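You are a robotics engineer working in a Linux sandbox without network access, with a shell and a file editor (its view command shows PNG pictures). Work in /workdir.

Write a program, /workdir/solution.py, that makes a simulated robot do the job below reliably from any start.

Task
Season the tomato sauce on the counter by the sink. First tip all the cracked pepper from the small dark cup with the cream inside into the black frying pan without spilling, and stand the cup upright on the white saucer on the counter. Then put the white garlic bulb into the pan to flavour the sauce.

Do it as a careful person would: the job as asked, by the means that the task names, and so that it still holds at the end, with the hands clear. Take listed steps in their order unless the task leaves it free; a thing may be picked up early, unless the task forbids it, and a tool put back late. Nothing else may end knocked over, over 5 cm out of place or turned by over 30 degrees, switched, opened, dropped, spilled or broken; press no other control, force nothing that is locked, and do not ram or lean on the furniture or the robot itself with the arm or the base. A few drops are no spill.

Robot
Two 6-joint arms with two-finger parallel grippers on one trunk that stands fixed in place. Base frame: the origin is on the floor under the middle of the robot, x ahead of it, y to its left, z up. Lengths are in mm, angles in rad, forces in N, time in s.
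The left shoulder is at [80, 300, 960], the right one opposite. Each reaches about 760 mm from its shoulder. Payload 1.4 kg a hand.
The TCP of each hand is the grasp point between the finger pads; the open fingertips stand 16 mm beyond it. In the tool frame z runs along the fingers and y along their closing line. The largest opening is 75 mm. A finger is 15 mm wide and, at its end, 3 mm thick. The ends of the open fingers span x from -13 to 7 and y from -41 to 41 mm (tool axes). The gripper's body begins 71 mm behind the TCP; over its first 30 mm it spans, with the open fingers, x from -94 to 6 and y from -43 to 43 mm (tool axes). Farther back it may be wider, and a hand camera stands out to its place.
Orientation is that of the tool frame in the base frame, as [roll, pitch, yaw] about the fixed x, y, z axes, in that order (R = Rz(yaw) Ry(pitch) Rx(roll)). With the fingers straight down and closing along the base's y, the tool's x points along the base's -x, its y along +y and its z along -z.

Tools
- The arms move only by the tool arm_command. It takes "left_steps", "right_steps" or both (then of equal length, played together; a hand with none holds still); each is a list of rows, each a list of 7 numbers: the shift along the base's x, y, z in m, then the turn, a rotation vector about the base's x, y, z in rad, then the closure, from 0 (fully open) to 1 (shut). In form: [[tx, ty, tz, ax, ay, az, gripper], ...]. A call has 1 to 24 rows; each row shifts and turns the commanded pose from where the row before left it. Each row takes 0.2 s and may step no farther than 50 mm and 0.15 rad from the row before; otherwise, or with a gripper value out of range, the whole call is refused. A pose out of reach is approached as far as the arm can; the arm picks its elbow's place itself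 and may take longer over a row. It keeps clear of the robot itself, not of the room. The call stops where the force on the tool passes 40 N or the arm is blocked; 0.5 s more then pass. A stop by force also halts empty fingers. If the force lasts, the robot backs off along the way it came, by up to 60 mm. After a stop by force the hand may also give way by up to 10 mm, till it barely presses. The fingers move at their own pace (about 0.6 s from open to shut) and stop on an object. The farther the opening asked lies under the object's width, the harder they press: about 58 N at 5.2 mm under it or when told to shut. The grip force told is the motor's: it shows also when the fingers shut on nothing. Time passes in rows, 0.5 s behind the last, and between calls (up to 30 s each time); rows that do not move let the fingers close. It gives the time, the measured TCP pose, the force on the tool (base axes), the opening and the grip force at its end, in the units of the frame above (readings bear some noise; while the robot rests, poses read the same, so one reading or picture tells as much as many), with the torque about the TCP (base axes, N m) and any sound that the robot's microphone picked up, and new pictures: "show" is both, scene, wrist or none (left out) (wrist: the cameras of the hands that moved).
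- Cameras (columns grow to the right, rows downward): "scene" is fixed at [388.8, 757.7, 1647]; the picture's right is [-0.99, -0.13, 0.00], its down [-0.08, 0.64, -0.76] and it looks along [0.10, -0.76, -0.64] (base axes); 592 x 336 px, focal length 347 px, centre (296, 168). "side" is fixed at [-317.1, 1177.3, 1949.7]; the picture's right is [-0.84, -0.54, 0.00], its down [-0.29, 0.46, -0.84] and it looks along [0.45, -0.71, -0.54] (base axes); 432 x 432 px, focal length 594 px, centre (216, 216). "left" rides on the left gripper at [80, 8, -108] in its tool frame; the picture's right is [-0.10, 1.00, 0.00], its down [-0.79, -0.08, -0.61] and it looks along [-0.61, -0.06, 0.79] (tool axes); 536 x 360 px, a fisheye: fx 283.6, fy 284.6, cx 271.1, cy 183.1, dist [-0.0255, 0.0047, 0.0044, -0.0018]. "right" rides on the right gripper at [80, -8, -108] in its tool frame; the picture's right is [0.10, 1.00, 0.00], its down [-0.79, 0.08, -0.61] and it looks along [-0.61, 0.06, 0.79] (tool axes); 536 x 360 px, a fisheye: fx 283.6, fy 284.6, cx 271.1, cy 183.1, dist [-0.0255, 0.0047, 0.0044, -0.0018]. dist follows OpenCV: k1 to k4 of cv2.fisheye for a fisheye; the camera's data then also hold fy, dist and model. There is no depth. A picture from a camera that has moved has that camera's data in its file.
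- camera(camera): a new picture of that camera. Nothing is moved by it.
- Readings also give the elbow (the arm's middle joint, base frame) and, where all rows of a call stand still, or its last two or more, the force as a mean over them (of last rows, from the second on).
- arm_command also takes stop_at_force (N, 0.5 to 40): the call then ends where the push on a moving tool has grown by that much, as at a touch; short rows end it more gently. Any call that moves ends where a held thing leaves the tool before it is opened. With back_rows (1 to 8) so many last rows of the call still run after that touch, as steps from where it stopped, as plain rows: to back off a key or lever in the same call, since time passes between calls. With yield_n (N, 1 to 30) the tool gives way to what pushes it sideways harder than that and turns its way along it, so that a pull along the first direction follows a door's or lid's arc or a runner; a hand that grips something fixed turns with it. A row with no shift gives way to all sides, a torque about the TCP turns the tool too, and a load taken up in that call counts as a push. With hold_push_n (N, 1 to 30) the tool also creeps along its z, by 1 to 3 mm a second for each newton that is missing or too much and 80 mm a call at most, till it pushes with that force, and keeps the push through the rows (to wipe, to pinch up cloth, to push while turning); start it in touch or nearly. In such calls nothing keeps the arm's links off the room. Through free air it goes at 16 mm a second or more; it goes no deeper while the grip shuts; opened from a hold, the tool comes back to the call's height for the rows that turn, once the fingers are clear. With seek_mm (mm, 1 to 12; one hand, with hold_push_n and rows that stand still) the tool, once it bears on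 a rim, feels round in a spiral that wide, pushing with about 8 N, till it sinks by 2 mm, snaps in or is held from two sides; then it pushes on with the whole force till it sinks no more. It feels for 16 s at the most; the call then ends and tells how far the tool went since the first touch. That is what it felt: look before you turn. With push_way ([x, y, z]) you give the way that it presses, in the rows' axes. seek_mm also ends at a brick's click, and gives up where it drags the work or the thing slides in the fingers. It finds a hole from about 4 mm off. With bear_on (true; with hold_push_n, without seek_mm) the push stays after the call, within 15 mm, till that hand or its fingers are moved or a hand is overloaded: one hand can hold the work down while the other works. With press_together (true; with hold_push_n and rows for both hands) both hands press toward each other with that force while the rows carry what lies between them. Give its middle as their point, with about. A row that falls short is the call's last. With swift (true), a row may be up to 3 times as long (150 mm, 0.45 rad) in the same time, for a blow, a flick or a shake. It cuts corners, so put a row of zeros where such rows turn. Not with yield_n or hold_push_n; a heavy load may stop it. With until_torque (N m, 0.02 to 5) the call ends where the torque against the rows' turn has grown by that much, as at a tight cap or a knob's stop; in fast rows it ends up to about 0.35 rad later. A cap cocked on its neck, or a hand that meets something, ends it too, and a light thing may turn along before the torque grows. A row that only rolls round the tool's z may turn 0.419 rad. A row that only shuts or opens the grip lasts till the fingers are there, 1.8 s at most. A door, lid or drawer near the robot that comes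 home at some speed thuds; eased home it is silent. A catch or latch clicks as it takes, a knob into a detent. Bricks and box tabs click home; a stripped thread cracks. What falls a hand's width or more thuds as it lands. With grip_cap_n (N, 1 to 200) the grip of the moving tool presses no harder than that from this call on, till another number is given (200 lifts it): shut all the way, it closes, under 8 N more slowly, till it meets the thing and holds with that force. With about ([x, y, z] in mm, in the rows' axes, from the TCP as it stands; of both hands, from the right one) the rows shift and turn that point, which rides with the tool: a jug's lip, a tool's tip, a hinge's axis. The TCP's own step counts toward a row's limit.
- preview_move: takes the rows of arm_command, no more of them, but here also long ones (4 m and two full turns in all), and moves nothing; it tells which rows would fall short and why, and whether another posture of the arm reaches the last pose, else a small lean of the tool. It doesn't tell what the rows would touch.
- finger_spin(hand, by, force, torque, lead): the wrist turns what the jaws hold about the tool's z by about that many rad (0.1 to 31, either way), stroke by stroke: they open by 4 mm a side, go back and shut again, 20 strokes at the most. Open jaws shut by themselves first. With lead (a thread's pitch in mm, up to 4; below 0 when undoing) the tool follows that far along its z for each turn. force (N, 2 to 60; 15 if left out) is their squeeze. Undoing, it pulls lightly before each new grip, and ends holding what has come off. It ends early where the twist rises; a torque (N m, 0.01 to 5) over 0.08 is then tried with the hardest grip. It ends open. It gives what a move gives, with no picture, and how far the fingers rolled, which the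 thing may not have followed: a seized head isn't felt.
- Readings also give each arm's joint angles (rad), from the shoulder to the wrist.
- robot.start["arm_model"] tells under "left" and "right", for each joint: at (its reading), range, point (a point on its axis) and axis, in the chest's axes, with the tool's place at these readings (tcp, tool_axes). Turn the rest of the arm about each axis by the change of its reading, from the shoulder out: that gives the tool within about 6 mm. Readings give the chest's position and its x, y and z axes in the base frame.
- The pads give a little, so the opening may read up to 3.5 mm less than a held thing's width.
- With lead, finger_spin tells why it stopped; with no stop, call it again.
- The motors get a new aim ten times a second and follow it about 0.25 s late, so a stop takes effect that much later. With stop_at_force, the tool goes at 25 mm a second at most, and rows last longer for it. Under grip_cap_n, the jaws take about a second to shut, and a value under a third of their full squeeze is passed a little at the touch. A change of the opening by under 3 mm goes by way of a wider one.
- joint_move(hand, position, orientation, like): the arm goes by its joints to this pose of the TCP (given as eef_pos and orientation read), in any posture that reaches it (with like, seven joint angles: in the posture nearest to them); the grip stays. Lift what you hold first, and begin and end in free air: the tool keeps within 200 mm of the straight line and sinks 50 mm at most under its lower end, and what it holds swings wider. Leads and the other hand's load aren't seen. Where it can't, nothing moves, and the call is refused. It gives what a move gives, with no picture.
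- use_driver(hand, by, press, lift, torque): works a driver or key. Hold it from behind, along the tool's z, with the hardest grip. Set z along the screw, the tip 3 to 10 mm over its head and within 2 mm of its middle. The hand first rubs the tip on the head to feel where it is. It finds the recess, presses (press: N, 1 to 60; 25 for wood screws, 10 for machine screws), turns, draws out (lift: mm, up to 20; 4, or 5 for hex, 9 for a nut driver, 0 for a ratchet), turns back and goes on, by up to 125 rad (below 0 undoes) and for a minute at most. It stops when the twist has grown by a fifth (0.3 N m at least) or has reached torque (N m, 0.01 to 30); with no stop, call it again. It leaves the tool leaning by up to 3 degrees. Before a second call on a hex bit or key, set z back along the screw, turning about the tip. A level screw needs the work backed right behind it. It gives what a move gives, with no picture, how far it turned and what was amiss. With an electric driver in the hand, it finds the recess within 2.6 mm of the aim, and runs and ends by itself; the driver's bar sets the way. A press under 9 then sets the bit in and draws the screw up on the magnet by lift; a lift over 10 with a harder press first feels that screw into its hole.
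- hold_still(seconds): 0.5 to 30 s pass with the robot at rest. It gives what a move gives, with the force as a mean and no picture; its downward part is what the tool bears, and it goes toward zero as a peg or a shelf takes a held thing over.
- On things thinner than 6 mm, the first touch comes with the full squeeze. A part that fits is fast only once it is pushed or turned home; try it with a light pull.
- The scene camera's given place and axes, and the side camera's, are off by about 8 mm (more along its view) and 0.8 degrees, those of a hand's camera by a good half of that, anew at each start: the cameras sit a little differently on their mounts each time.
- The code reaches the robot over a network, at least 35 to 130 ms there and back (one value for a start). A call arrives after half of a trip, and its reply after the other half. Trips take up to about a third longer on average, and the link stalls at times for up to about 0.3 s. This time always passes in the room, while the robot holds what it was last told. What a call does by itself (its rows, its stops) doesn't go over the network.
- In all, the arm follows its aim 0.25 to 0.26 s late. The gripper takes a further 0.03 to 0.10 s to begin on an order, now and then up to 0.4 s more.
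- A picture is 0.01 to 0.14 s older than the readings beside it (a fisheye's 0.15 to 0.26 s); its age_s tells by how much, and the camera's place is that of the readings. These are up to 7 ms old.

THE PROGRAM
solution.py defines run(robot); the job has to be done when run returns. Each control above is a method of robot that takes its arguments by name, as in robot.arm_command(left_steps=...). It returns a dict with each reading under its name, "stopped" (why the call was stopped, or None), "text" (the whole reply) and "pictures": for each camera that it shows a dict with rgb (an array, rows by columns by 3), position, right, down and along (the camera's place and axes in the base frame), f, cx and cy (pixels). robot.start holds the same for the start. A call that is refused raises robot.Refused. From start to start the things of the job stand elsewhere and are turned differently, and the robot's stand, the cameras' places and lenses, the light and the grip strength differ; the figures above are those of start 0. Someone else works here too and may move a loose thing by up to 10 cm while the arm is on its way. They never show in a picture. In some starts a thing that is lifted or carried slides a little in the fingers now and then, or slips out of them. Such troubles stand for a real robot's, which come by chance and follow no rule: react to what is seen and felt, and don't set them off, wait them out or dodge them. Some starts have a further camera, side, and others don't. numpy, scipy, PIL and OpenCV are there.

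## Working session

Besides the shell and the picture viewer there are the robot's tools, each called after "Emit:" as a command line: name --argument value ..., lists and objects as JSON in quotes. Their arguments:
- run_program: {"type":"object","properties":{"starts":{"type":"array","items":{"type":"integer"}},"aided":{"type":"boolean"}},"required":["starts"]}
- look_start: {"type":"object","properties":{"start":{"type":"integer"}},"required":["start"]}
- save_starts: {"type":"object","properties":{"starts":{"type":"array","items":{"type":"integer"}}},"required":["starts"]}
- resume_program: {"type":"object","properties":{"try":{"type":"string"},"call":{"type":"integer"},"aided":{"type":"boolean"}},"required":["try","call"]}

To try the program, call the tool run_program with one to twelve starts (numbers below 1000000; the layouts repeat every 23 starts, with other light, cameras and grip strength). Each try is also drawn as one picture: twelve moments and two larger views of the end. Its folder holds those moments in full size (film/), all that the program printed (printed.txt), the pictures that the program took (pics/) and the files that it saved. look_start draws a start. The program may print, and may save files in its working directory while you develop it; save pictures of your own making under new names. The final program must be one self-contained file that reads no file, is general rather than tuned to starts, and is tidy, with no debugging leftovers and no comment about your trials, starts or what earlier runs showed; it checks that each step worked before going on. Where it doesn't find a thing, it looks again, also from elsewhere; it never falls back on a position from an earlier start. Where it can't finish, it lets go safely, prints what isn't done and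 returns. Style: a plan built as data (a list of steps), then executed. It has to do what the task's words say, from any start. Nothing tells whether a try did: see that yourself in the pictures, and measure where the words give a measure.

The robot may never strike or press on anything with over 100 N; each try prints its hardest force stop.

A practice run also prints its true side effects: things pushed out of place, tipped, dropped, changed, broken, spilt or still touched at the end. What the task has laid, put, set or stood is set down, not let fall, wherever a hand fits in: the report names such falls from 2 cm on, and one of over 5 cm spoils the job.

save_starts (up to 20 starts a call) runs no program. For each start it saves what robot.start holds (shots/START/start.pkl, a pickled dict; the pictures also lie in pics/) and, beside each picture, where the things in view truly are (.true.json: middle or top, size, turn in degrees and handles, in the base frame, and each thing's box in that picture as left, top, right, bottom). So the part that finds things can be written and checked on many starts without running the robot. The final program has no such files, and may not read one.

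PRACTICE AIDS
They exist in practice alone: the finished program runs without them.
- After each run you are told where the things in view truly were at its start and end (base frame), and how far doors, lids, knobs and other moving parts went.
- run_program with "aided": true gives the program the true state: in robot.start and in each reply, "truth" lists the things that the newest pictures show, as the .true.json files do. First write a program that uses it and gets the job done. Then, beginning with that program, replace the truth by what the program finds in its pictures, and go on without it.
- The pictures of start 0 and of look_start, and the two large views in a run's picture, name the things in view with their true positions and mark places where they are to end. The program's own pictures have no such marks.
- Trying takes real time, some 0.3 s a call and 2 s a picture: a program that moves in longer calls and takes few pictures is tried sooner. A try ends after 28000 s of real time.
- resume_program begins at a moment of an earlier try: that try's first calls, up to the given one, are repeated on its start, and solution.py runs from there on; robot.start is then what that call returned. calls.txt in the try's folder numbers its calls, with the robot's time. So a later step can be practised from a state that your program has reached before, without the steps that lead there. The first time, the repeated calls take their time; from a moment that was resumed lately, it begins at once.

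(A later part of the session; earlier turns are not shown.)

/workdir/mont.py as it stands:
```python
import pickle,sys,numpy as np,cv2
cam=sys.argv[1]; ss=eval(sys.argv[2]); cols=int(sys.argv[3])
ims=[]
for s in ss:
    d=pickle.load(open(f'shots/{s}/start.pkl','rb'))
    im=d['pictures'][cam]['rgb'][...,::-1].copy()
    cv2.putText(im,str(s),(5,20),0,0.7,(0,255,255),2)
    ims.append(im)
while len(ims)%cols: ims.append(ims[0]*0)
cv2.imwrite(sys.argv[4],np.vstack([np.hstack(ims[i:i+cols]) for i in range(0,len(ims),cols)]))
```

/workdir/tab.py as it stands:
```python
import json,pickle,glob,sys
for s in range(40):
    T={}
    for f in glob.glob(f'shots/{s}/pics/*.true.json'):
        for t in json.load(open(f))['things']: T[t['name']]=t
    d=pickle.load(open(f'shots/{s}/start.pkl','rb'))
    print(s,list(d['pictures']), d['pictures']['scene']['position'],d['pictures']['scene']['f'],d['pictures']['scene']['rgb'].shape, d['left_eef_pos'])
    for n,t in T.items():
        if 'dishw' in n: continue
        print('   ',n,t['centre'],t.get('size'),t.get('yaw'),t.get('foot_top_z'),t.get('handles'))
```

View /workdir/v/a.png

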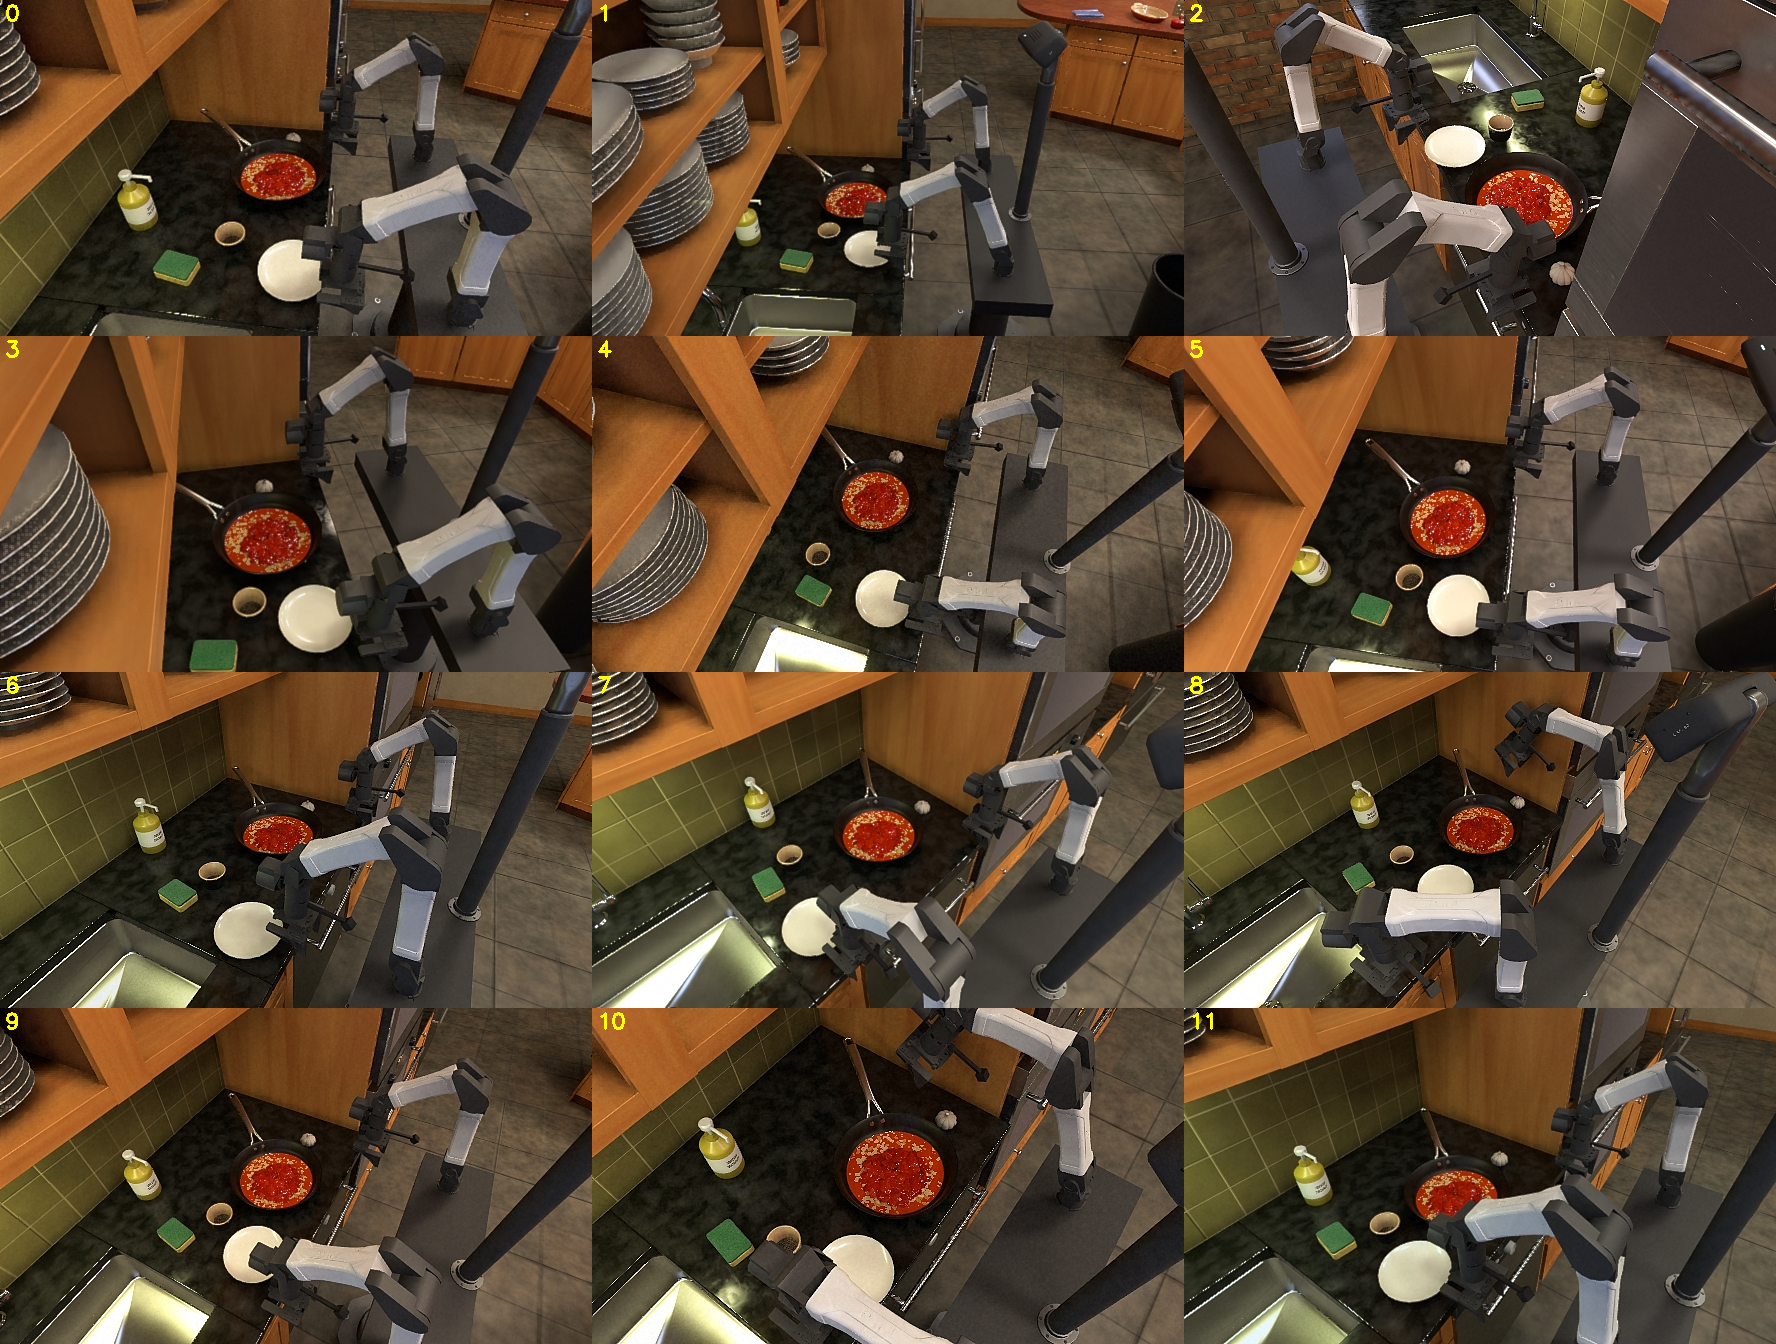

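View /workdir/v/b.png

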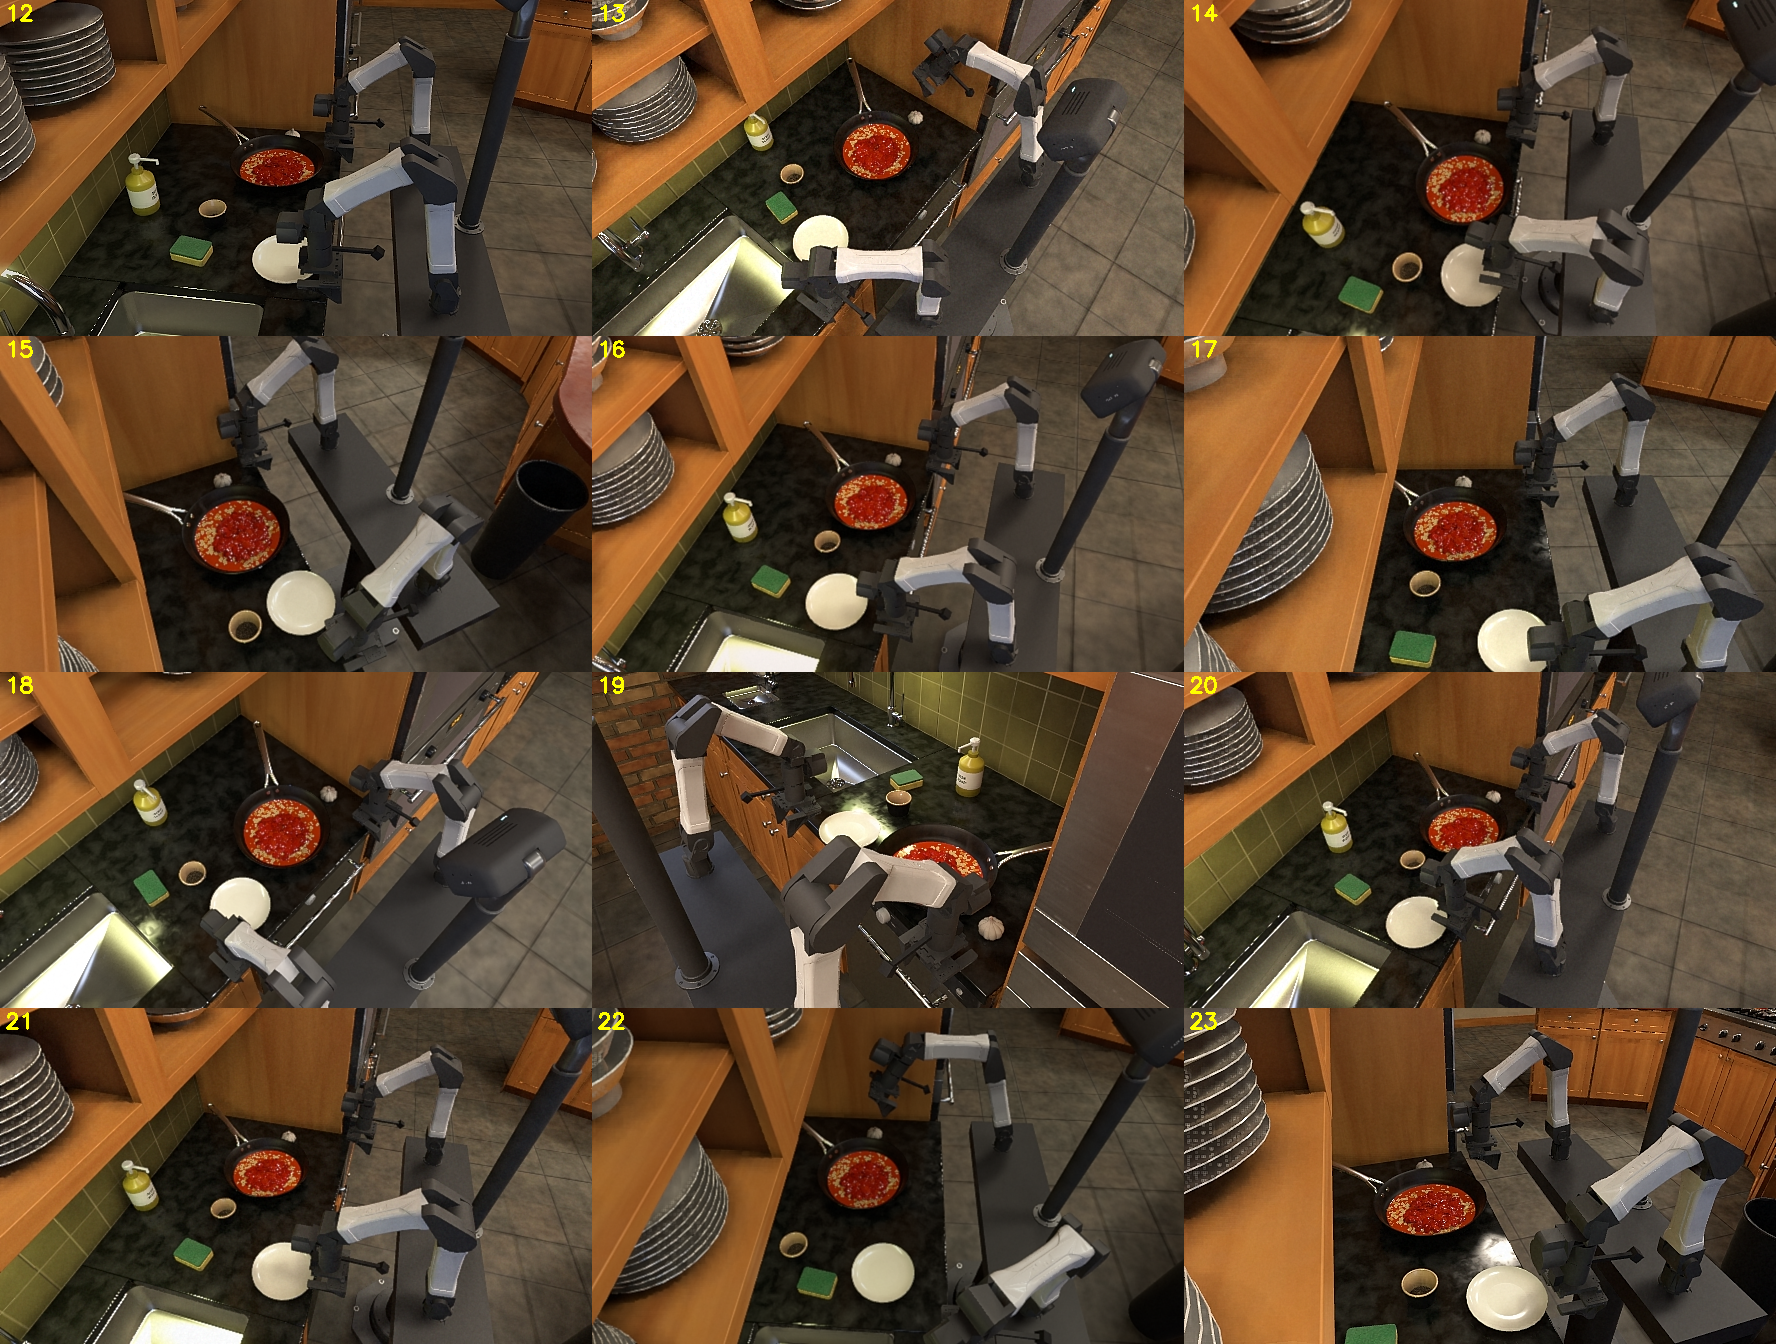

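```bash
cd /workdir; cat > crop.py <<'E'
import pickle,sys,numpy as np,cv2,json
name=sys.argv[1]; ss=eval(sys.argv[2]); cols=int(sys.argv[3])
ims=[]
for s in ss:
  d=pickle.load(open(f'shots/{s}/start.pkl','rb'))
  for cam in ['scene','side']:
    if cam not in d['pictures']: continue
    for t in json.load(open(f'shots/{s}/pics/000_{cam}.true.json'))['things']:
        if t['name']==name and 'box' in t:
            b=t['box']; c=((b[0]+b[2])/2,(b[1]+b[3])/2); r=int(max(b[2]-b[0],b[3]-b[1])*0.7)+2
            im=cv2.getRectSubPix(d['pictures'][cam]['rgb'][...,::-1].copy(),(2*r,2*r),c)
            im=cv2.resize(im,(200,200),interpolation=cv2.INTER_CUBIC)
            im=(255*(im/255.)**0.6).astype(np.uint8)
            cv2.putText(im,f'{s}{cam}',(5,15),0,0.5,(0,255,255),1)
            ims.append(im)
while len(ims)%cols: ims.append(ims[0]*0)
cv2.imwrite(sys.argv[4],np.vstack([np.hstack(ims[i:i+cols]) for i in range(0,len(ims),cols)]))
E
python3 crop.py "pepper cup" "[0,1,2,3,12,15,19,23,28,30,31,32]" 6 v/a.png; python3 mont.py side "range(8)" 4 v/b.png; python3 mont.py left "[0,1,8,10,14,22]" 3 v/c.png; python3 tab.py | grep scene | awk '{print $1,$2,$3,$4,$5}' | grep -v side
```

```text
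(no output)
```

View /workdir/v/a.png

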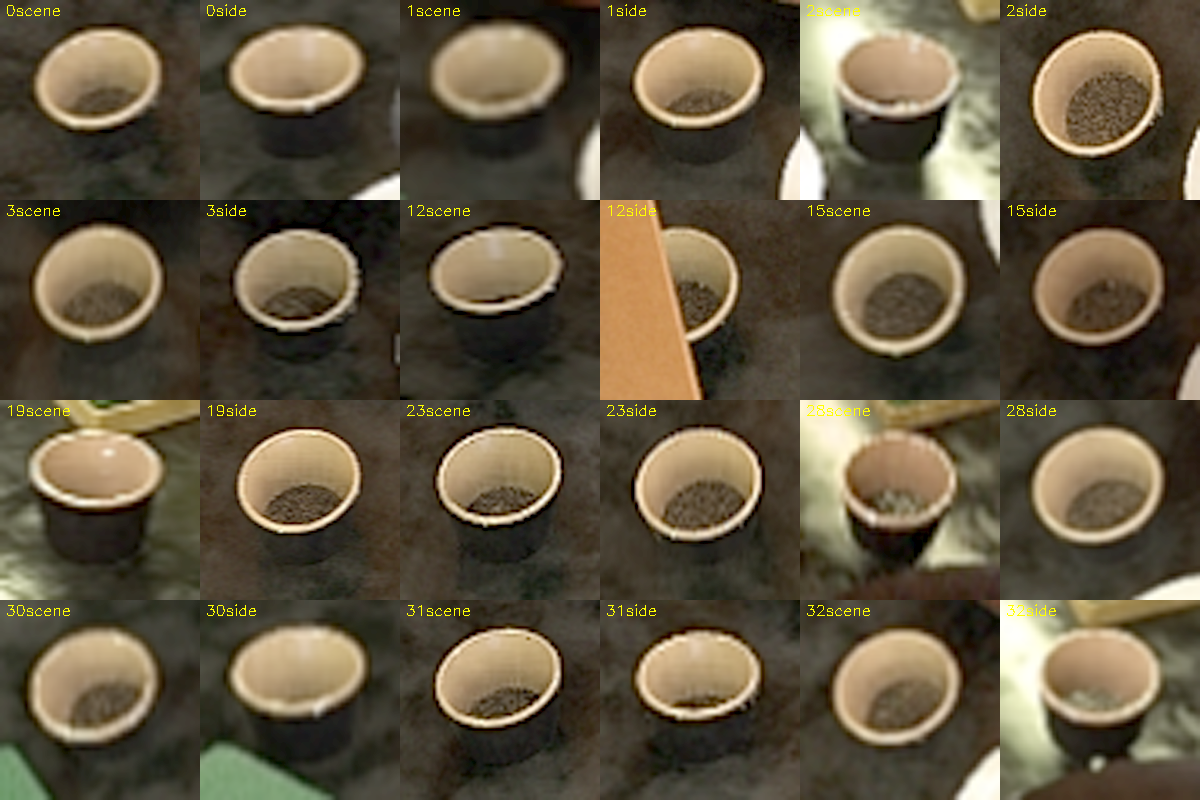

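View /workdir/v/b.png

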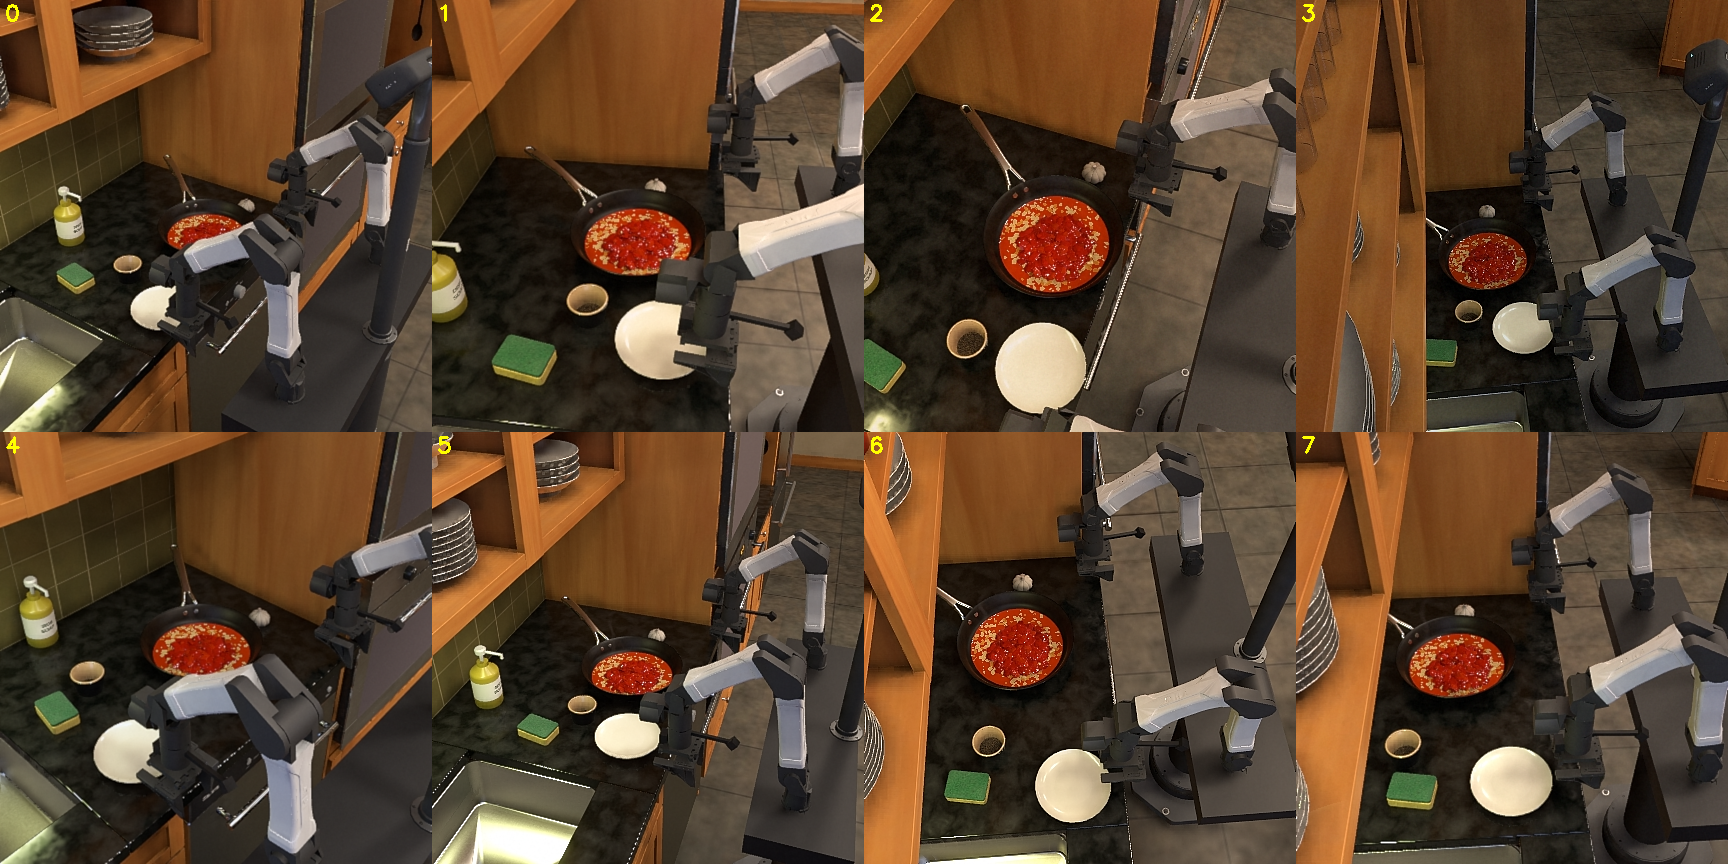

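View /workdir/v/c.png

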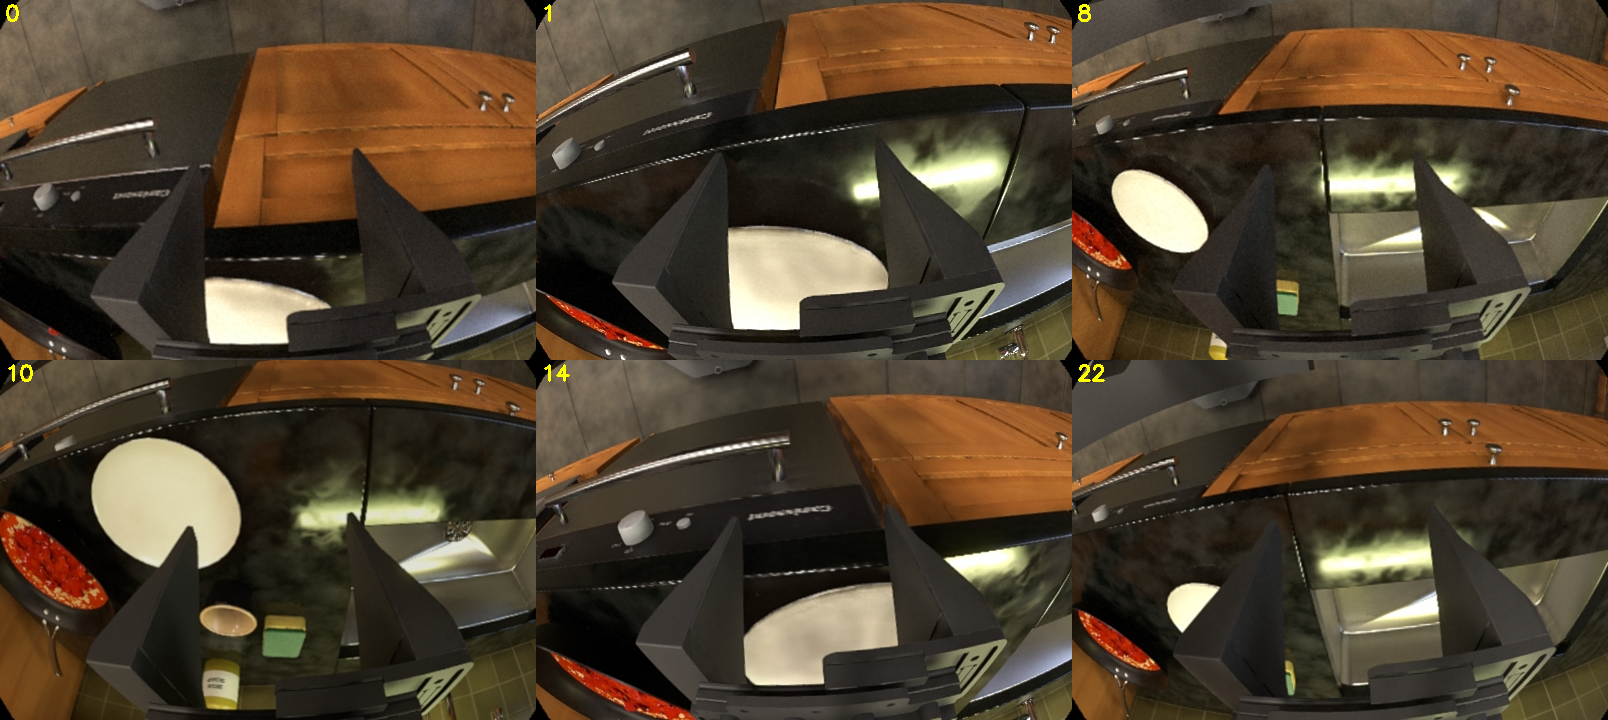

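```bash
cd /workdir; cat > kin.py <<'E'
import numpy as np, pickle
from scipy.spatial.transform import Rotation as Rot
from scipy.optimize import least_squares
def rv(v): return Rot.from_rotvec(v).as_matrix()
class Kin:
    def __init__(s,start,hand):
        m=start['arm_model'][hand]; c=np.array(start['chest position'])
        s.at=np.array(m['at']); s.rng=np.array(m['range']); s.pt=np.array(m['point'])+c; s.ax=np.array(m['axis'])
        s.tcp=np.array(m['tcp'])+c; s.R=np.array(m['tool_axes']).T
    def fk(s,q,pts=False):
        R=np.eye(3); t=np.zeros(3); P=[];A=[]
        for i in range(7):
            P.append(R@s.pt[i]+t); A.append(R@s.ax[i])
            Ri=rv(s.ax[i]*(q[i]-s.at[i]))
            t=t+R@(s.pt[i]-Ri@s.pt[i]); R=R@Ri
        if pts: return R@s.tcp+t,R@s.R,np.array(P),np.array(A)
        return R@s.tcp+t,R@s.R
    def ik(s,p,R,q0=None):
        q=np.array(s.at if q0 is None else q0,float)
        for it in range(60):
            pp,RR,P,A=s.fk(q,True)
            e=np.r_[p-pp,200*Rot.from_matrix(R@RR.T).as_rotvec()]
            if np.linalg.norm(e)<0.05: break
            J=np.vstack([np.cross(A,pp-P).T,200*A.T])
            dq=np.linalg.solve(J.T@J+100*np.eye(7),J.T@e)
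            dq*=min(1,0.4/np.abs(dq).max())
            q=np.clip(q+dq,s.rng[:,0],s.rng[:,1])
        return q,np.linalg.norm(e)
DOWN=np.diag([-1.,1,-1])
def tool(az,tilt,roll=0):
    return rv([0,0,az])@rv([0,-tilt,0])@DOWN@rv([0,0,roll])
E
cat > t1.py <<'E'
from kin import *
np.set_printoptions(precision=2,suppress=True,linewidth=150)
d=pickle.load(open('shots/0/start.pkl','rb'))
K=Kin(d,'left')
print(K.R, Rot.from_euler('xyz',d['left_orientation']).as_matrix())
for r in range(300,800,25):
    ok=[]
    for t in range(-20,80,5):
        q,e=K.ik(np.array([60+r,300,910]),tool(0,np.radians(t)))
        if e<1 and q[3]>0.45: ok.append(t)
    q,e=K.ik(np.array([60+r,300,910]),tool(0,np.radians(ok[0] if ok else 75)))
    print(60+r,ok[:1],ok[-1:],q,e)
def back(p,uv,z):
    d=p['along']+p['right']*(uv[0]-p['cx'])/p['f']+p['down']*(uv[1]-p['cy'])/p['f']
    return p['position']+d*(z-p['position'][2])/d[2]
p=d['pictures']['scene']
for uv in [(168,120),(322,128),(318,330),(10,334),(140,226),(100,313),(250,315)]: print(uv,back(p,uv,870))
for s in [0,1,8,10,13,14,15,22]:
    d=pickle.load(open(f'shots/{s}/start.pkl','rb'))
    print(s,[d[k] for k in ['left_eef_pos','left_orientation','right_eef_pos','right_orientation']])
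E
python3 t1.py
```

```text
[[-1.    0.   -0.01]
 [ 0.    1.   -0.01]
 [ 0.01 -0.01 -1.  ]] [[-1.    0.01 -0.01]
 [ 0.01  1.   -0.01]
 [ 0.01 -0.01 -1.  ]]
360 [-20] [70] [-0.    0.63  0.    1.38  1.47  1.57 -0.  ] 0.04963874785094387
385 [-15] [75] [-0.    0.65  0.    1.31  1.44  1.57 -0.  ] 0.0019474233817913908
410 [-15] [75] [-0.    0.77  0.    1.12  1.52  1.57 -0.  ] 0.025013091620532425
435 [-10] [75] [-0.    0.79  0.    1.04  1.48  1.57 -0.  ] 0.002240134337575021
460 [-5] [75] [-0.    0.82  0.    0.97  1.44  1.57 -0.  ] 0.00605850116437929
485 [0] [75] [-0.    0.84  0.    0.91  1.39  1.57 -0.  ] 0.013590362714350969
510 [5] [75] [-0.    0.87  0.    0.85  1.33  1.57 -0.  ] 0.026463083328432505
535 [10] [75] [-0.    0.89  0.    0.8   1.27  1.57 -0.  ] 0.045941909523156355
560 [15] [75] [-0.    0.92  0.    0.75  1.2   1.57 -0.  ] 0.006078319810715914
585 [20] [75] [-0.    0.95  0.    0.71  1.13  1.57 -0.  ] 0.010506015566813773
610 [25] [75] [-0.    0.98  0.    0.68  1.05  1.57 -0.  ] 0.019241132120485012
635 [30] [75] [-0.    1.01  0.    0.64  0.97  1.57 -0.  ] 0.03413856865195554
660 [35] [75] [-0.    1.05  0.    0.59  0.88  1.57 -0.  ] 0.0101345872558988
685 [40] [75] [-0.    1.1   0.    0.53  0.81  1.57 -0.  ] 0.026942738367866127
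710 [50] [75] [-0.    1.    0.    0.83  0.44  1.57 -0.  ] 0.04450652076704858
735 [55] [75] [-0.    1.07  0.    0.76  0.36  1.57 -0.  ] 0.0069368479089589345
760 [60] [75] [-0.    1.16  0.    0.65  0.29  1.57 -0.  ] 0.027418395911791356
785 [70] [75] [-0.    1.17  0.    0.75 -0.    1.57 -0.  ] 0.02284351048894687
810 [75] [75] [-0.    1.34  0.    0.49  0.    1.57 -0.  ] 0.014035702959650988
835 [] [] [-0.    1.31  0.    0.6  -0.11  1.57 -0.  ] 19.299615835141413
(168, 120) [1077.83 -393.65  870.  ]
(322, 128) [ 438.96 -417.91  870.  ]
(318, 330) [387.33 394.2  870.  ]
(10, 334) [1063.2   492.58  870.  ]
(140, 226) [923.91 161.47 870.  ]
(100, 313) [892.5  421.28 870.  ]
(250, 315) [546.05 380.27 870.  ]
0 [[302.3, 298.6, 888.5], [-3.135, -0.014, 3.136], [306.3, -302.5, 884.6], [-3.135, 0.003, 3.141]]
1 [[392.6, 299.8, 892.6], [3.136, -0.019, 3.133], [307.1, -302.4, 884.7], [-3.136, 0.007, -3.14]]
8 [[237.9, 461.7, 1033.8], [-3.14, 0.005, -3.138], [496.7, -298.1, 1037.0], [3.138, 0.504, -3.135]]
10 [[302.7, 302.1, 1030.6], [3.137, -0.015, 3.141], [497.2, -300.2, 1036.1], [-3.133, 0.504, -3.133]]
13 [[237.0, 462.4, 1033.3], [3.138, -0.002, -3.136], [495.7, -297.2, 1036.1], [3.138, 0.501, -3.131]]
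14 [[299.6, 246.3, 884.7], [3.135, 0.005, -3.14], [299.2, -242.1, 884.5], [3.136, 0.003, -3.133]]
15 [[293.4, 378.3, 885.1], [3.131, 0.005, -3.14], [305.8, -299.3, 884.3], [3.135, 0.002, -3.136]]
22 [[236.5, 463.5, 1034.8], [3.131, 0.0, -3.137], [495.7, -296.4, 1033.9], [3.138, 0.494, -3.131]]
```

```bash
cd /workdir; cat > exlib.py <<'E'
import numpy as np, pickle
from scipy.spatial.transform import Rotation as Rot
np.set_printoptions(precision=2,suppress=True,linewidth=150)
def rv(v): return Rot.from_rotvec(v).as_matrix()
def lg(R): return Rot.from_matrix(R).as_rotvec()
DOWN=np.diag([-1.,1,-1])
def tool(az,tilt,roll=0):
    return rv([0,0,az])@rv([0,-tilt,0])@DOWN@rv([0,0,roll])
class Arm:
    def __init__(s,robot,hand,log):
        s.robot=robot; s.hand=hand; s.r=robot.start; s.p,s.R=s.pose(); s.g=0.; s.log=log
    def pose(s): return np.array(s.r[s.hand+'_eef_pos']),Rot.from_euler('xyz',s.r[s.hand+'_orientation']).as_matrix()
    def send(s,rows,**k):
        s.r=s.robot.arm_command(**{s.hand+'_steps':rows},**k); s.log.append(s.r)
        p,R=s.pose()
        print(len(s.log),s.hand,'t',s.r['time_s'],'cmd',s.p,'err',p-s.p,np.degrees(lg(R@s.R.T)),'F',s.r[s.hand+'_ft_force'],'gap',s.r[s.hand+'_finger_gap'],s.r['stopped'])
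        return s.r
    def go(s,p=None,R=None,g=None,step=35,ang=0.12,rest=0,**k):
        p=s.p if p is None else np.array(p,float); R=s.R if R is None else R
        if g is not None: s.g=g
        d=p-s.p; w=lg(R@s.R.T)
        n=max(1,int(np.ceil(max(np.linalg.norm(d)/step,np.linalg.norm(w)/ang))))
        rows=[[*map(float,d/n/1000),*map(float,w/n),s.g]]*n+[[0,0,0,0,0,0,s.g]]*rest
        s.p,s.R=p,R
        return s.send(rows,**k)
def truth(r): return {t['name']:t for t in r.get('truth',[])}
E
cat > ex.py <<'E'
def run(robot):
    log=[]
    try:
        print(type(robot.start['truth']))
        T=truth(robot.start); cup=np.array(T['pepper cup']['centre']); gar=np.array(T['garlic bulb']['centre'])
        L=Arm(robot,'left',log); Rr=Arm(robot,'right',log)
        L.go(L.p+[0,0,200]); print(L.r['text'])
        L.go(); L.go(); L.go(rest=3)
        L.go([480,220,1100],tool(-0.15,0.2),rest=2,show='both'); print(L.r['text'])
        Rr.go(Rr.p+[0,0,200])
        Rr.go([gar[0]-80,gar[1]+30,1080],tool(0,0.1),rest=2,show='wrist')
        Rr.go([gar[0]-25,gar[1],980],tool(0,0.3),rest=2,show='wrist')
        L.go([cup[0]-70,cup[1]+45,1010],tool(-0.15,0.6),rest=2,show='wrist')
        L.go([cup[0]-15,cup[1]+37,965],tool(-0.15,0.7),rest=2,show='both')
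        log.append(robot.camera(camera='side'))
        for d in [(2,0,0),(2,0,0),(2,0,0),(-2,0,0),(-2,0,0),(-2,0,0),(0,2,0),(0,2,0),(0,2,0),(0,2,0),(0,-2,0),(0,-2,0),(0,-2,0),(0,-2,0),(0,0,2),(0,0,2),(0,0,2),(0,0,2),(0,0,-2),(0,0,-2),(0,0,-2),(0,0,-2)]:
            L.go(L.p+d)
        print(robot.preview_move(left_steps=[[0.3,0,0,0,0,0,0]]))
    finally:
        pickle.dump([robot.start]+log,open('log.pkl','wb'))
E
cat exlib.py ex.py > solution.py
```

```text
(no output)
```

Emit:
run_program --starts '[0]' --aided true

```text
start 0: the program ran to its end; ended at 31 s after 34 calls; force stops 0; side effects: none; picture: runs/003_start0/film.png
truly, at the start (base frame, mm): pepper cup middle [636.0, 183.0, 895.0], turned 168.0 degrees; frying pan middle [655.0, -170.0, 928.0], turned -35.0 degrees; saucer middle [460.0, 248.0, 882.0], turned -94.0 degrees; garlic bulb middle [535.0, -310.0, 896.0], turned -90.0 degrees; dishwasher start button middle [412.0, -330.0, 751.0], slid to -0.0 (shut 0.0, open 2.0); dishwasher program dial middle [403.0, -50.0, 757.0], turned to 0.0 degrees (shut 0.0, open 240.0); dishwasher power button middle [412.0, 10.0, 751.0], slid to -0.0 (shut 0.0, open 2.0); lower oven mode dial middle [384.0, -629.0, 989.0], turned to 0.0 degrees (shut 0.0, open 270.0); sponge middle [750.0, 280.0, 886.0]
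truly, at the end (base frame, mm): pepper cup middle [636.0, 183.0, 895.0], turned 168.0 degrees; frying pan middle [655.0, -170.0, 928.0], turned -35.0 degrees; saucer middle [460.0, 248.0, 882.0], turned -94.0 degrees; garlic bulb middle [535.0, -310.0, 896.0], turned -90.0 degrees; sponge middle [750.0, 280.0, 886.0]; lower oven mode dial middle [384.0, -629.0, 989.0], turned to 0.0 degrees (shut 0.0, open 270.0); dishwasher program dial middle [403.0, -50.0, 757.0], turned to 0.0 degrees (shut 0.0, open 240.0); dish soap bottle middle [915.0, 130.0, 941.0], turned -90.0 degrees; dish soap pump middle [905.0, 130.0, 1045.0], slid to -0.0 (shut 0.0, open 13.0)
truly, parts that move: dishwasher start button slides from 0 (shut) to 2 (open) mm: -0 at the start, -0 to -0 on the way, -0 at the end; dishwasher program dial turns from 0 (shut) to 240 (open) degrees: 0 at the start, 0 to 0 on the way, 0 at the end; dishwasher power button slides from 0 (shut) to 2 (open) mm: -0 at the start, -0 to -0 on the way, -0 at the end; lower oven mode dial turns from 0 (shut) to 270 (open) degrees: 0 at the start, 0 to 0 on the way, 0 at the end; dish soap pump slides from 0 (shut) to 13 (open) mm: -0 at the start, -0 to -0 on the way, -0 at the end
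] F [-5.8, 0.7, -3.2] gap 75.0 None
29 left t 27.9 cmd [621. 220. 973.] err [-61.7  28.6 -72.8] [-1.    4.68  1.96] F [-0.3, 1.1, -1.6] gap 75.0 None
30 left t 28.7 cmd [621. 220. 971.] err [-61.6  28.6 -70.8] [-1.    4.68  1.96] F [-0.1, 1.4, -1.6] gap 75.0 None
31 left t 29.5 cmd [621. 220. 969.] err [-61.6  28.5 -68.8] [-1.    4.68  1.96] F [0.6, 0.6, -0.4] gap 75.0 None
32 left t 30.3 cmd [621. 220. 967.] err [-60.9  28.4 -66. ] [-1.08  4.35  1.92] F [7.5, -0.1, 0.9] gap 75.0 None
33 left t 31.0 cmd [621. 220. 965.] err [-59.2  28.9 -63.7] [-1.18  3.95  1.99] F [6.0, -0.3, 0.0] gap 75.0 None
{'stopped': None, 'text': 'left hand would fall short: row 1 (row 1: the arm is stretched; short by 185.0 mm and 0.0 rad; no clear posture reaches the last pose from here)', 'left hand would fall short': 'row 1 (row 1: the arm is stretched; short by 185.0 mm and 0.0 rad; no clear posture reaches the last pose from here)', 'truth': [{'name': 'pepper cup', 'centre': [636.0, 183.0, 895.0], 'size': [78.0, 76.0, 51.0], 'yaw': 168.0, 'tilt': 0, 'foot_top_z': [870.0, 921.0]}, {'name': 'frying pan', 'centre': [655.0, -170.0, 928.0], 'size': [552.0, 307.0, 115.0], 'yaw': -35.0, 'tilt': 0, 'foot_top_z': [870.0, 985.0], 'handles': [[784.0, -261.0, 966.0]]}, {'name': 'saucer', 'centre': [460.0, 248.0, 882.0], 'size': [176.0, 176.0, 25.0], 'yaw': -94.0, 'tilt': 0, 'foot_top_z': [870.0, 895.0]}, {'name': 'garlic bulb', 'centre': [535.0, -310.0, 896.0], 'size': [56.0, 56.0, 51.0], 'yaw': -90.0, 'tilt': 0, 'foot_top_z': [870.0, 921.0]}, {'name': 'sponge', 'centre': [750.0, 280.0, 886.0], 'corners': [[799.0, 302.0, 873.0], [711.0, 317.0, 873.0], [701.0, 258.0, 887.0], [789.0, 243.0, 899.0]], 'top_z': 902.0}, {'name': 'lower oven mode dial', 'centre': [384.0, -629.0, 989.0], 'handles': [[381.0, -629.0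, 989.0]], 'moves': 'turns', 'axis': [1.0, 0.0, 0.0], 'pivot': [395.0, -629.0, 989.0], 'now': 0.0, 'shut_open': [0.0, 270.0]}, {'name': 'dishwasher program dial', 'centre': [403.0, -50.0, 757.0], 'handles': [[400.0, -50.0, 757.0]], 'moves': 'turns', 'axis': [1.0, 0.0, 0.0], 'pivot': [414.0, -50.0, 757.0], 'now': 0.0, 'shut_open': [0.0, 240.0]}, {'name': 'dish soap bottle', 'centre': [915.0, 130.0, 941.0], 'size': [80.0, 80.0, 142.0], 'yaw': -90.0, 'tilt': 0, 'foot_top_z': [870.0, 1012.0]}, {'name': 'dish soap pump', 'centre': [905.0, 130.0, 1045.0], 'handles': [[915.0, 130.0, 1056.0]], 'moves': 'slides', 'axis': [0.0, 0.0, -1.0], 'now': -0.0, 'shut_open': [0.0, 13.0]}], 'pictures': {}}
```

```bash
cd /workdir; ls -R runs/003_start0 | head -60; cut -c1-250 runs/003_start0/printed.txt; cat runs/003_start0/calls.txt | cut -c1-200 | head -20
```

```text
runs/003_start0:
calls.txt
film
film.png
log.pkl
pics
printed.txt
solution.py

runs/003_start0/film:
00_0s.png
01_6s.png
02_6s.png
03_12s.png
04_14s.png
05_14s.png
06_19s.png
07_19s.png
08_25s.png
09_30s.png
10_30s.png
11_31s.png

runs/003_start0/pics:
000_left.json
000_left.png
000_right.json
000_right.png
000_scene.json
000_scene.png
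000_side.json
000_side.png
005_left.json
005_left.png
005_scene.json
005_scene.png
007_right.json
007_right.png
008_right.json
008_right.png
009_left.json
009_left.png
011_left.json
011_left.png
011_scene.json
011_scene.png
012_side.json
012_side.png
<class 'list'>
1 left t 1.6 cmd [ 302.3  298.6 1088.5] err [ -1.1   0.2 -59.3] [-0.06 -0.11  0.  ] F [-1.2, 0.7, -1.6] gap 75.0 None
time_s: 1.6
left_eef_pos: [301.2, 298.8, 1029.2]
left_orientation: [-3.134, -0.012, 3.136]
left_ft_force: [-1.2, 0.7, -1.6]
left_torque: [-0.01, -0.05, -0.03]
left_finger_gap: 75.0
left_grip_force: 0.0
left_joint angles: [0.002, 0.077, 0.0, 1.552, 1.525, 1.564, -0.003]
left_elbow: [99.9, 300.0, 1223.0]
left hand out of reach, approached as far as the arm can: row 5 (row 5: joint 4 at its end (1 is at the shoulder); short by 24.0 mm and 0.0 rad)
right_eef_pos: [306.3, -302.7, 884.6]
right_orientation: [-3.135, 0.003, 3.141]
right_ft_force: [0.1, 0.3, -0.4]
right_torque: [-0.02, -0.02, 0.0]
right_finger_gap: 75.0
right_grip_force: 0.0
right_joint angles: [-0.005, 0.138, 0.0, 2.065, 0.934, 1.578, -0.005]
right_elbow: [116.0, -300.1, 1221.0]
left joints allow a turn about the tool's z of: [1.92, -1.92]
chest position: [-0.0, -0.1, 959.9]
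chest axes: [[1.0, 0.0, 0.0], [0.0, 1.0, 0.0], [0.0, 0.0, 1.0]]
2 left t 2.4 cmd [ 302.3  298.6 1088.5] err [ -1.1   0.2 -59.3] [-0.06 -0.11  0.  ] F [-1.5, -0.3, -1.7] gap 75.0 None
3 left t 3.1 cmd [ 302.3  298.6 1088.5] err [ -1.1   0.2 -59.3] [-0.06 -0.11  0.  ] F [-1.4, 0.9, -1.8] gap 75.0 None
4 left t 4.5 cmd [ 302.3  298.6 1088.5] err [ -1.    0.2 -59.2] [-0.06 -0.11  0.  ] F [-1.6, 0.3, -2.4] gap 75.0 None
5 left t 6.1 cmd [ 480.  220. 1100.] err [-62.6  27.8 -62.1] [-0.21  3.61  2.83] F [-1.8, 0.9, -1.1] gap 75.0 None
time_s: 6.1
left_eef_pos: [417.4, 247.8, 1037.9]
left_orientation: [-3.13, 0.138, 3.043]
left_ft_force: [-1.8, 0.9, -1.1]
left_torque: [-0.02, 0.05, -0.03]
left_finger_gap: 75.0
left_grip_force: 0.0
left_joint angles: [0.138, 0.447, 0.0, 1.025, 1.532, 1.564, 0.04]
left_elbow: [193.1, 282.1, 1198.1]
left hand out of reach, approached as far as the arm can: row 5 (row 5: joint 4 at its end (1 is at the shoulder); short by 33.0 mm and 0.035 rad)
right_eef_pos: [306.3, -302.7, 884.6]
right_orientation: [-3.135, 0.003, 3.141]
right_ft_force: [0.4, 0.2, -0.1]
right_torque: [-0.01, 0.01, -0.02]
right_finger_gap: 75.0
right_grip_force: 0.1
right_joint angles: [-0.005, 0.138, 0.0, 2.065, 0.934, 1.578, -0.005]
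right_elbow: [116.0, -300.1, 1221.0]
left joints allow a turn about the tool's z of: [2.094, -2.094]
chest position: [-0.0, -0.1, 959.9]
chest axes: [[1.0, 0.0, 0.0], [0.0, 1.0, 0.0], [0.0, 0.0, 1.0]]
6 right t 7.7 cmd [ 306.3 -302.5 1084.6] err [ -1.2  -0.2 -50.4] [-0.   -0.11  0.  ] F [-6.3, 0.0, -4.8] gap 75.0 None
7 right t 8.8 cmd [ 455. -280. 1080.] err [-71.8 -13.1 -48. ] [-0.21  2.    0.19] F [-7.0, -1.1, -4.2] gap 75.0 None
8 right t 10.6 cmd [ 510. -310.  980.] err [-68.3  -9.6 -43.9] [-0.41  1.38 -0.33] F [0.3, 0.5, 2.3] gap 75.0 None
9 left t 12.4 cmd [ 566.  228. 1010.] err [-60.   26.3 -64.1] [-0.85  4.14  2.67] F [2.7, -0.8, 2.3] gap 75.0 None
10 left t 13.9 cmd [621. 220. 965.] err [-64.9  27.6 -64.2] [-0.91  4.27  2.11] F [-4.5, 0.8, 0.5] gap 75.0 None
12 left t 14.8 cmd [623. 220. 965.] err [-63.6  27.3 -63.3] [-0.9   3.98  2.09] F [-5.2, 0.9, 0.0] gap 75.0 None
13 left t 15.6 cmd [625. 220. 965.] err [-61.8  28.2 -61.7] [-0.99  3.64  2.16] F [-9.5, 0.1, -0.8] gap 75.0 None
14 left t 16.3 cmd [627. 220. 965.] err [-62.   27.3 -61.2] [-1.    3.47  2.05] F [-5.5, 0.1, -1.6] gap 75.0 None
15 left t 17.1 cmd [625. 220. 965.] err [-60.   27.7 -61.1] [-1.02  3.36  2.16] F [0.2, 0.3, 0.6] gap 75.0 None
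16 left t 17.9 cmd [623. 220. 965.] err [-58.2  26.6 -60.9] [-1.01  3.36  2.05] F [1.6, 0.7, 0.3] gap 75.0 None
17 left t 18.6 cmd [621. 220. 965.] err [-59.3  27.2 -65.2] [-0.94  3.98  2.05] F [4.9, -0.4, 1.0] gap 75.0 None
18 left t 19.4 cmd [621. 222. 965.] err [-59.6  26.3 -65.6] [-0.93  4.15  2.17] F [3.6, -0.2, 0.9] gap 75.0 None
19 left t 20.2 cmd [621. 224. 965.] err [-59.6  25.5 -66. ] [-1.02  4.16  2.1 ] F [4.5, -1.0, 0.5] gap 75.0 None
20 left t 20.9 cmd [621. 226. 965.] err [-59.6  25.5 -66.1] [-1.02  4.16  2.21] F [4.8, -1.0, 0.7] gap 75.0 None
21 left t 21.7 cmd [621. 228. 965.] err [-59.8  25.4 -66.4] [-0.97  4.27  2.25] F [4.7, -2.0, 0.5] gap 75.0 None
22 left t 22.5 cmd [621. 226. 965.] err [-59.9  26.9 -66.5] [-0.97  4.27  2.25] F [3.3, -0.6, -0.2] gap 75.0 None
23 left t 23.2 cmd [621. 224. 965.] err [-59.9  27.5 -66.3] [-0.96  4.27  2.14] F [2.2, 0.1, -0.1] gap 75.0 None
24 left t 24.0 cmd [621. 222. 965.] err [-60.   28.4 -66.2] [-0.96  4.27  2.14] F [4.3, -0.2, -0.3] gap 75.0 None
25 left t 24.8 cmd [621. 220. 965.] err [-60.2  29.5 -66.3] [-1.06  4.23  2.07] F [1.7, 0.0, 0.0] gap 75.0 None
26 left t 25.5 cmd [621. 220. 967.] err [-60.3  28.6 -68. ] [-1.05  4.28  2.01] F [1.1, 1.0, -1.7] gap 75.0 None
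27 left t 26.4 cmd [621. 220. 969.] err [-61.   28.3 -70.4] [-1.04  4.34  1.95] F [1.3, 0.1, -2.3] gap 75.0 None
28 left t 27.2 cmd [621. 220. 971.] err [-61.6  28.7 -72.3] [-1.    4.68  1.96] F [-5.8, 0.7, -3.2] gap 75.0 None
29 left t 27.9 cmd [621. 220. 973.] err [-61.7  28.6 -72.8] [-1.    4.68  1.96] F [-0.3, 1.1, -1.6] gap 75.0 None
30 left t 28.7 cmd [621. 220. 971.] err [-61.6  28.6 -70.8] [-1.    4.68  1.96] F [-0.1, 1.4, -1.6] gap 75.0 None
31 left t 29.5 cmd [621. 220. 969.] err [-61.6  28.5 -68.8] [-1.    4.68  1.96] F [0.6, 0.6, -0.4] gap 75.0 None
32 left t 30.3 cmd [621. 220. 967.] err [-60.9  28.4 -66. ] [-1.08  4.35  1.92] F [7.5, -0.1, 0.9] gap 75.0 None
33 left t 31.0 cmd [621. 220. 965.] err [-59.2  28.9 -63.7] [-1.18  3.95  1.99] F [6.0, -0.3, 0.0] gap 75.0 None
{'stopped': None, 'text': 'left hand would fall short: row 1 (row 1: the arm is stretched; short by 185.0 mm and 0.0 rad; no clear posture reaches the last pose from here)', 'left hand would fall short': 'row 1 (row 1: the arm is stretched; short by 
1 1.6 s arm_command
2 2.4 s arm_command
3 3.1 s arm_command
4 4.5 s arm_command
5 6.1 s arm_command
6 7.7 s arm_command
7 8.8 s arm_command
8 10.6 s arm_command
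9 12.4 s arm_command
10 13.9 s arm_command
11 14.0 s camera
12 14.8 s arm_command
13 15.6 s arm_command
14 16.3 s arm_command
15 17.1 s arm_command
16 17.9 s arm_command
17 18.6 s arm_command
18 19.4 s arm_command
19 20.2 s arm_command
20 20.9 s arm_command
```

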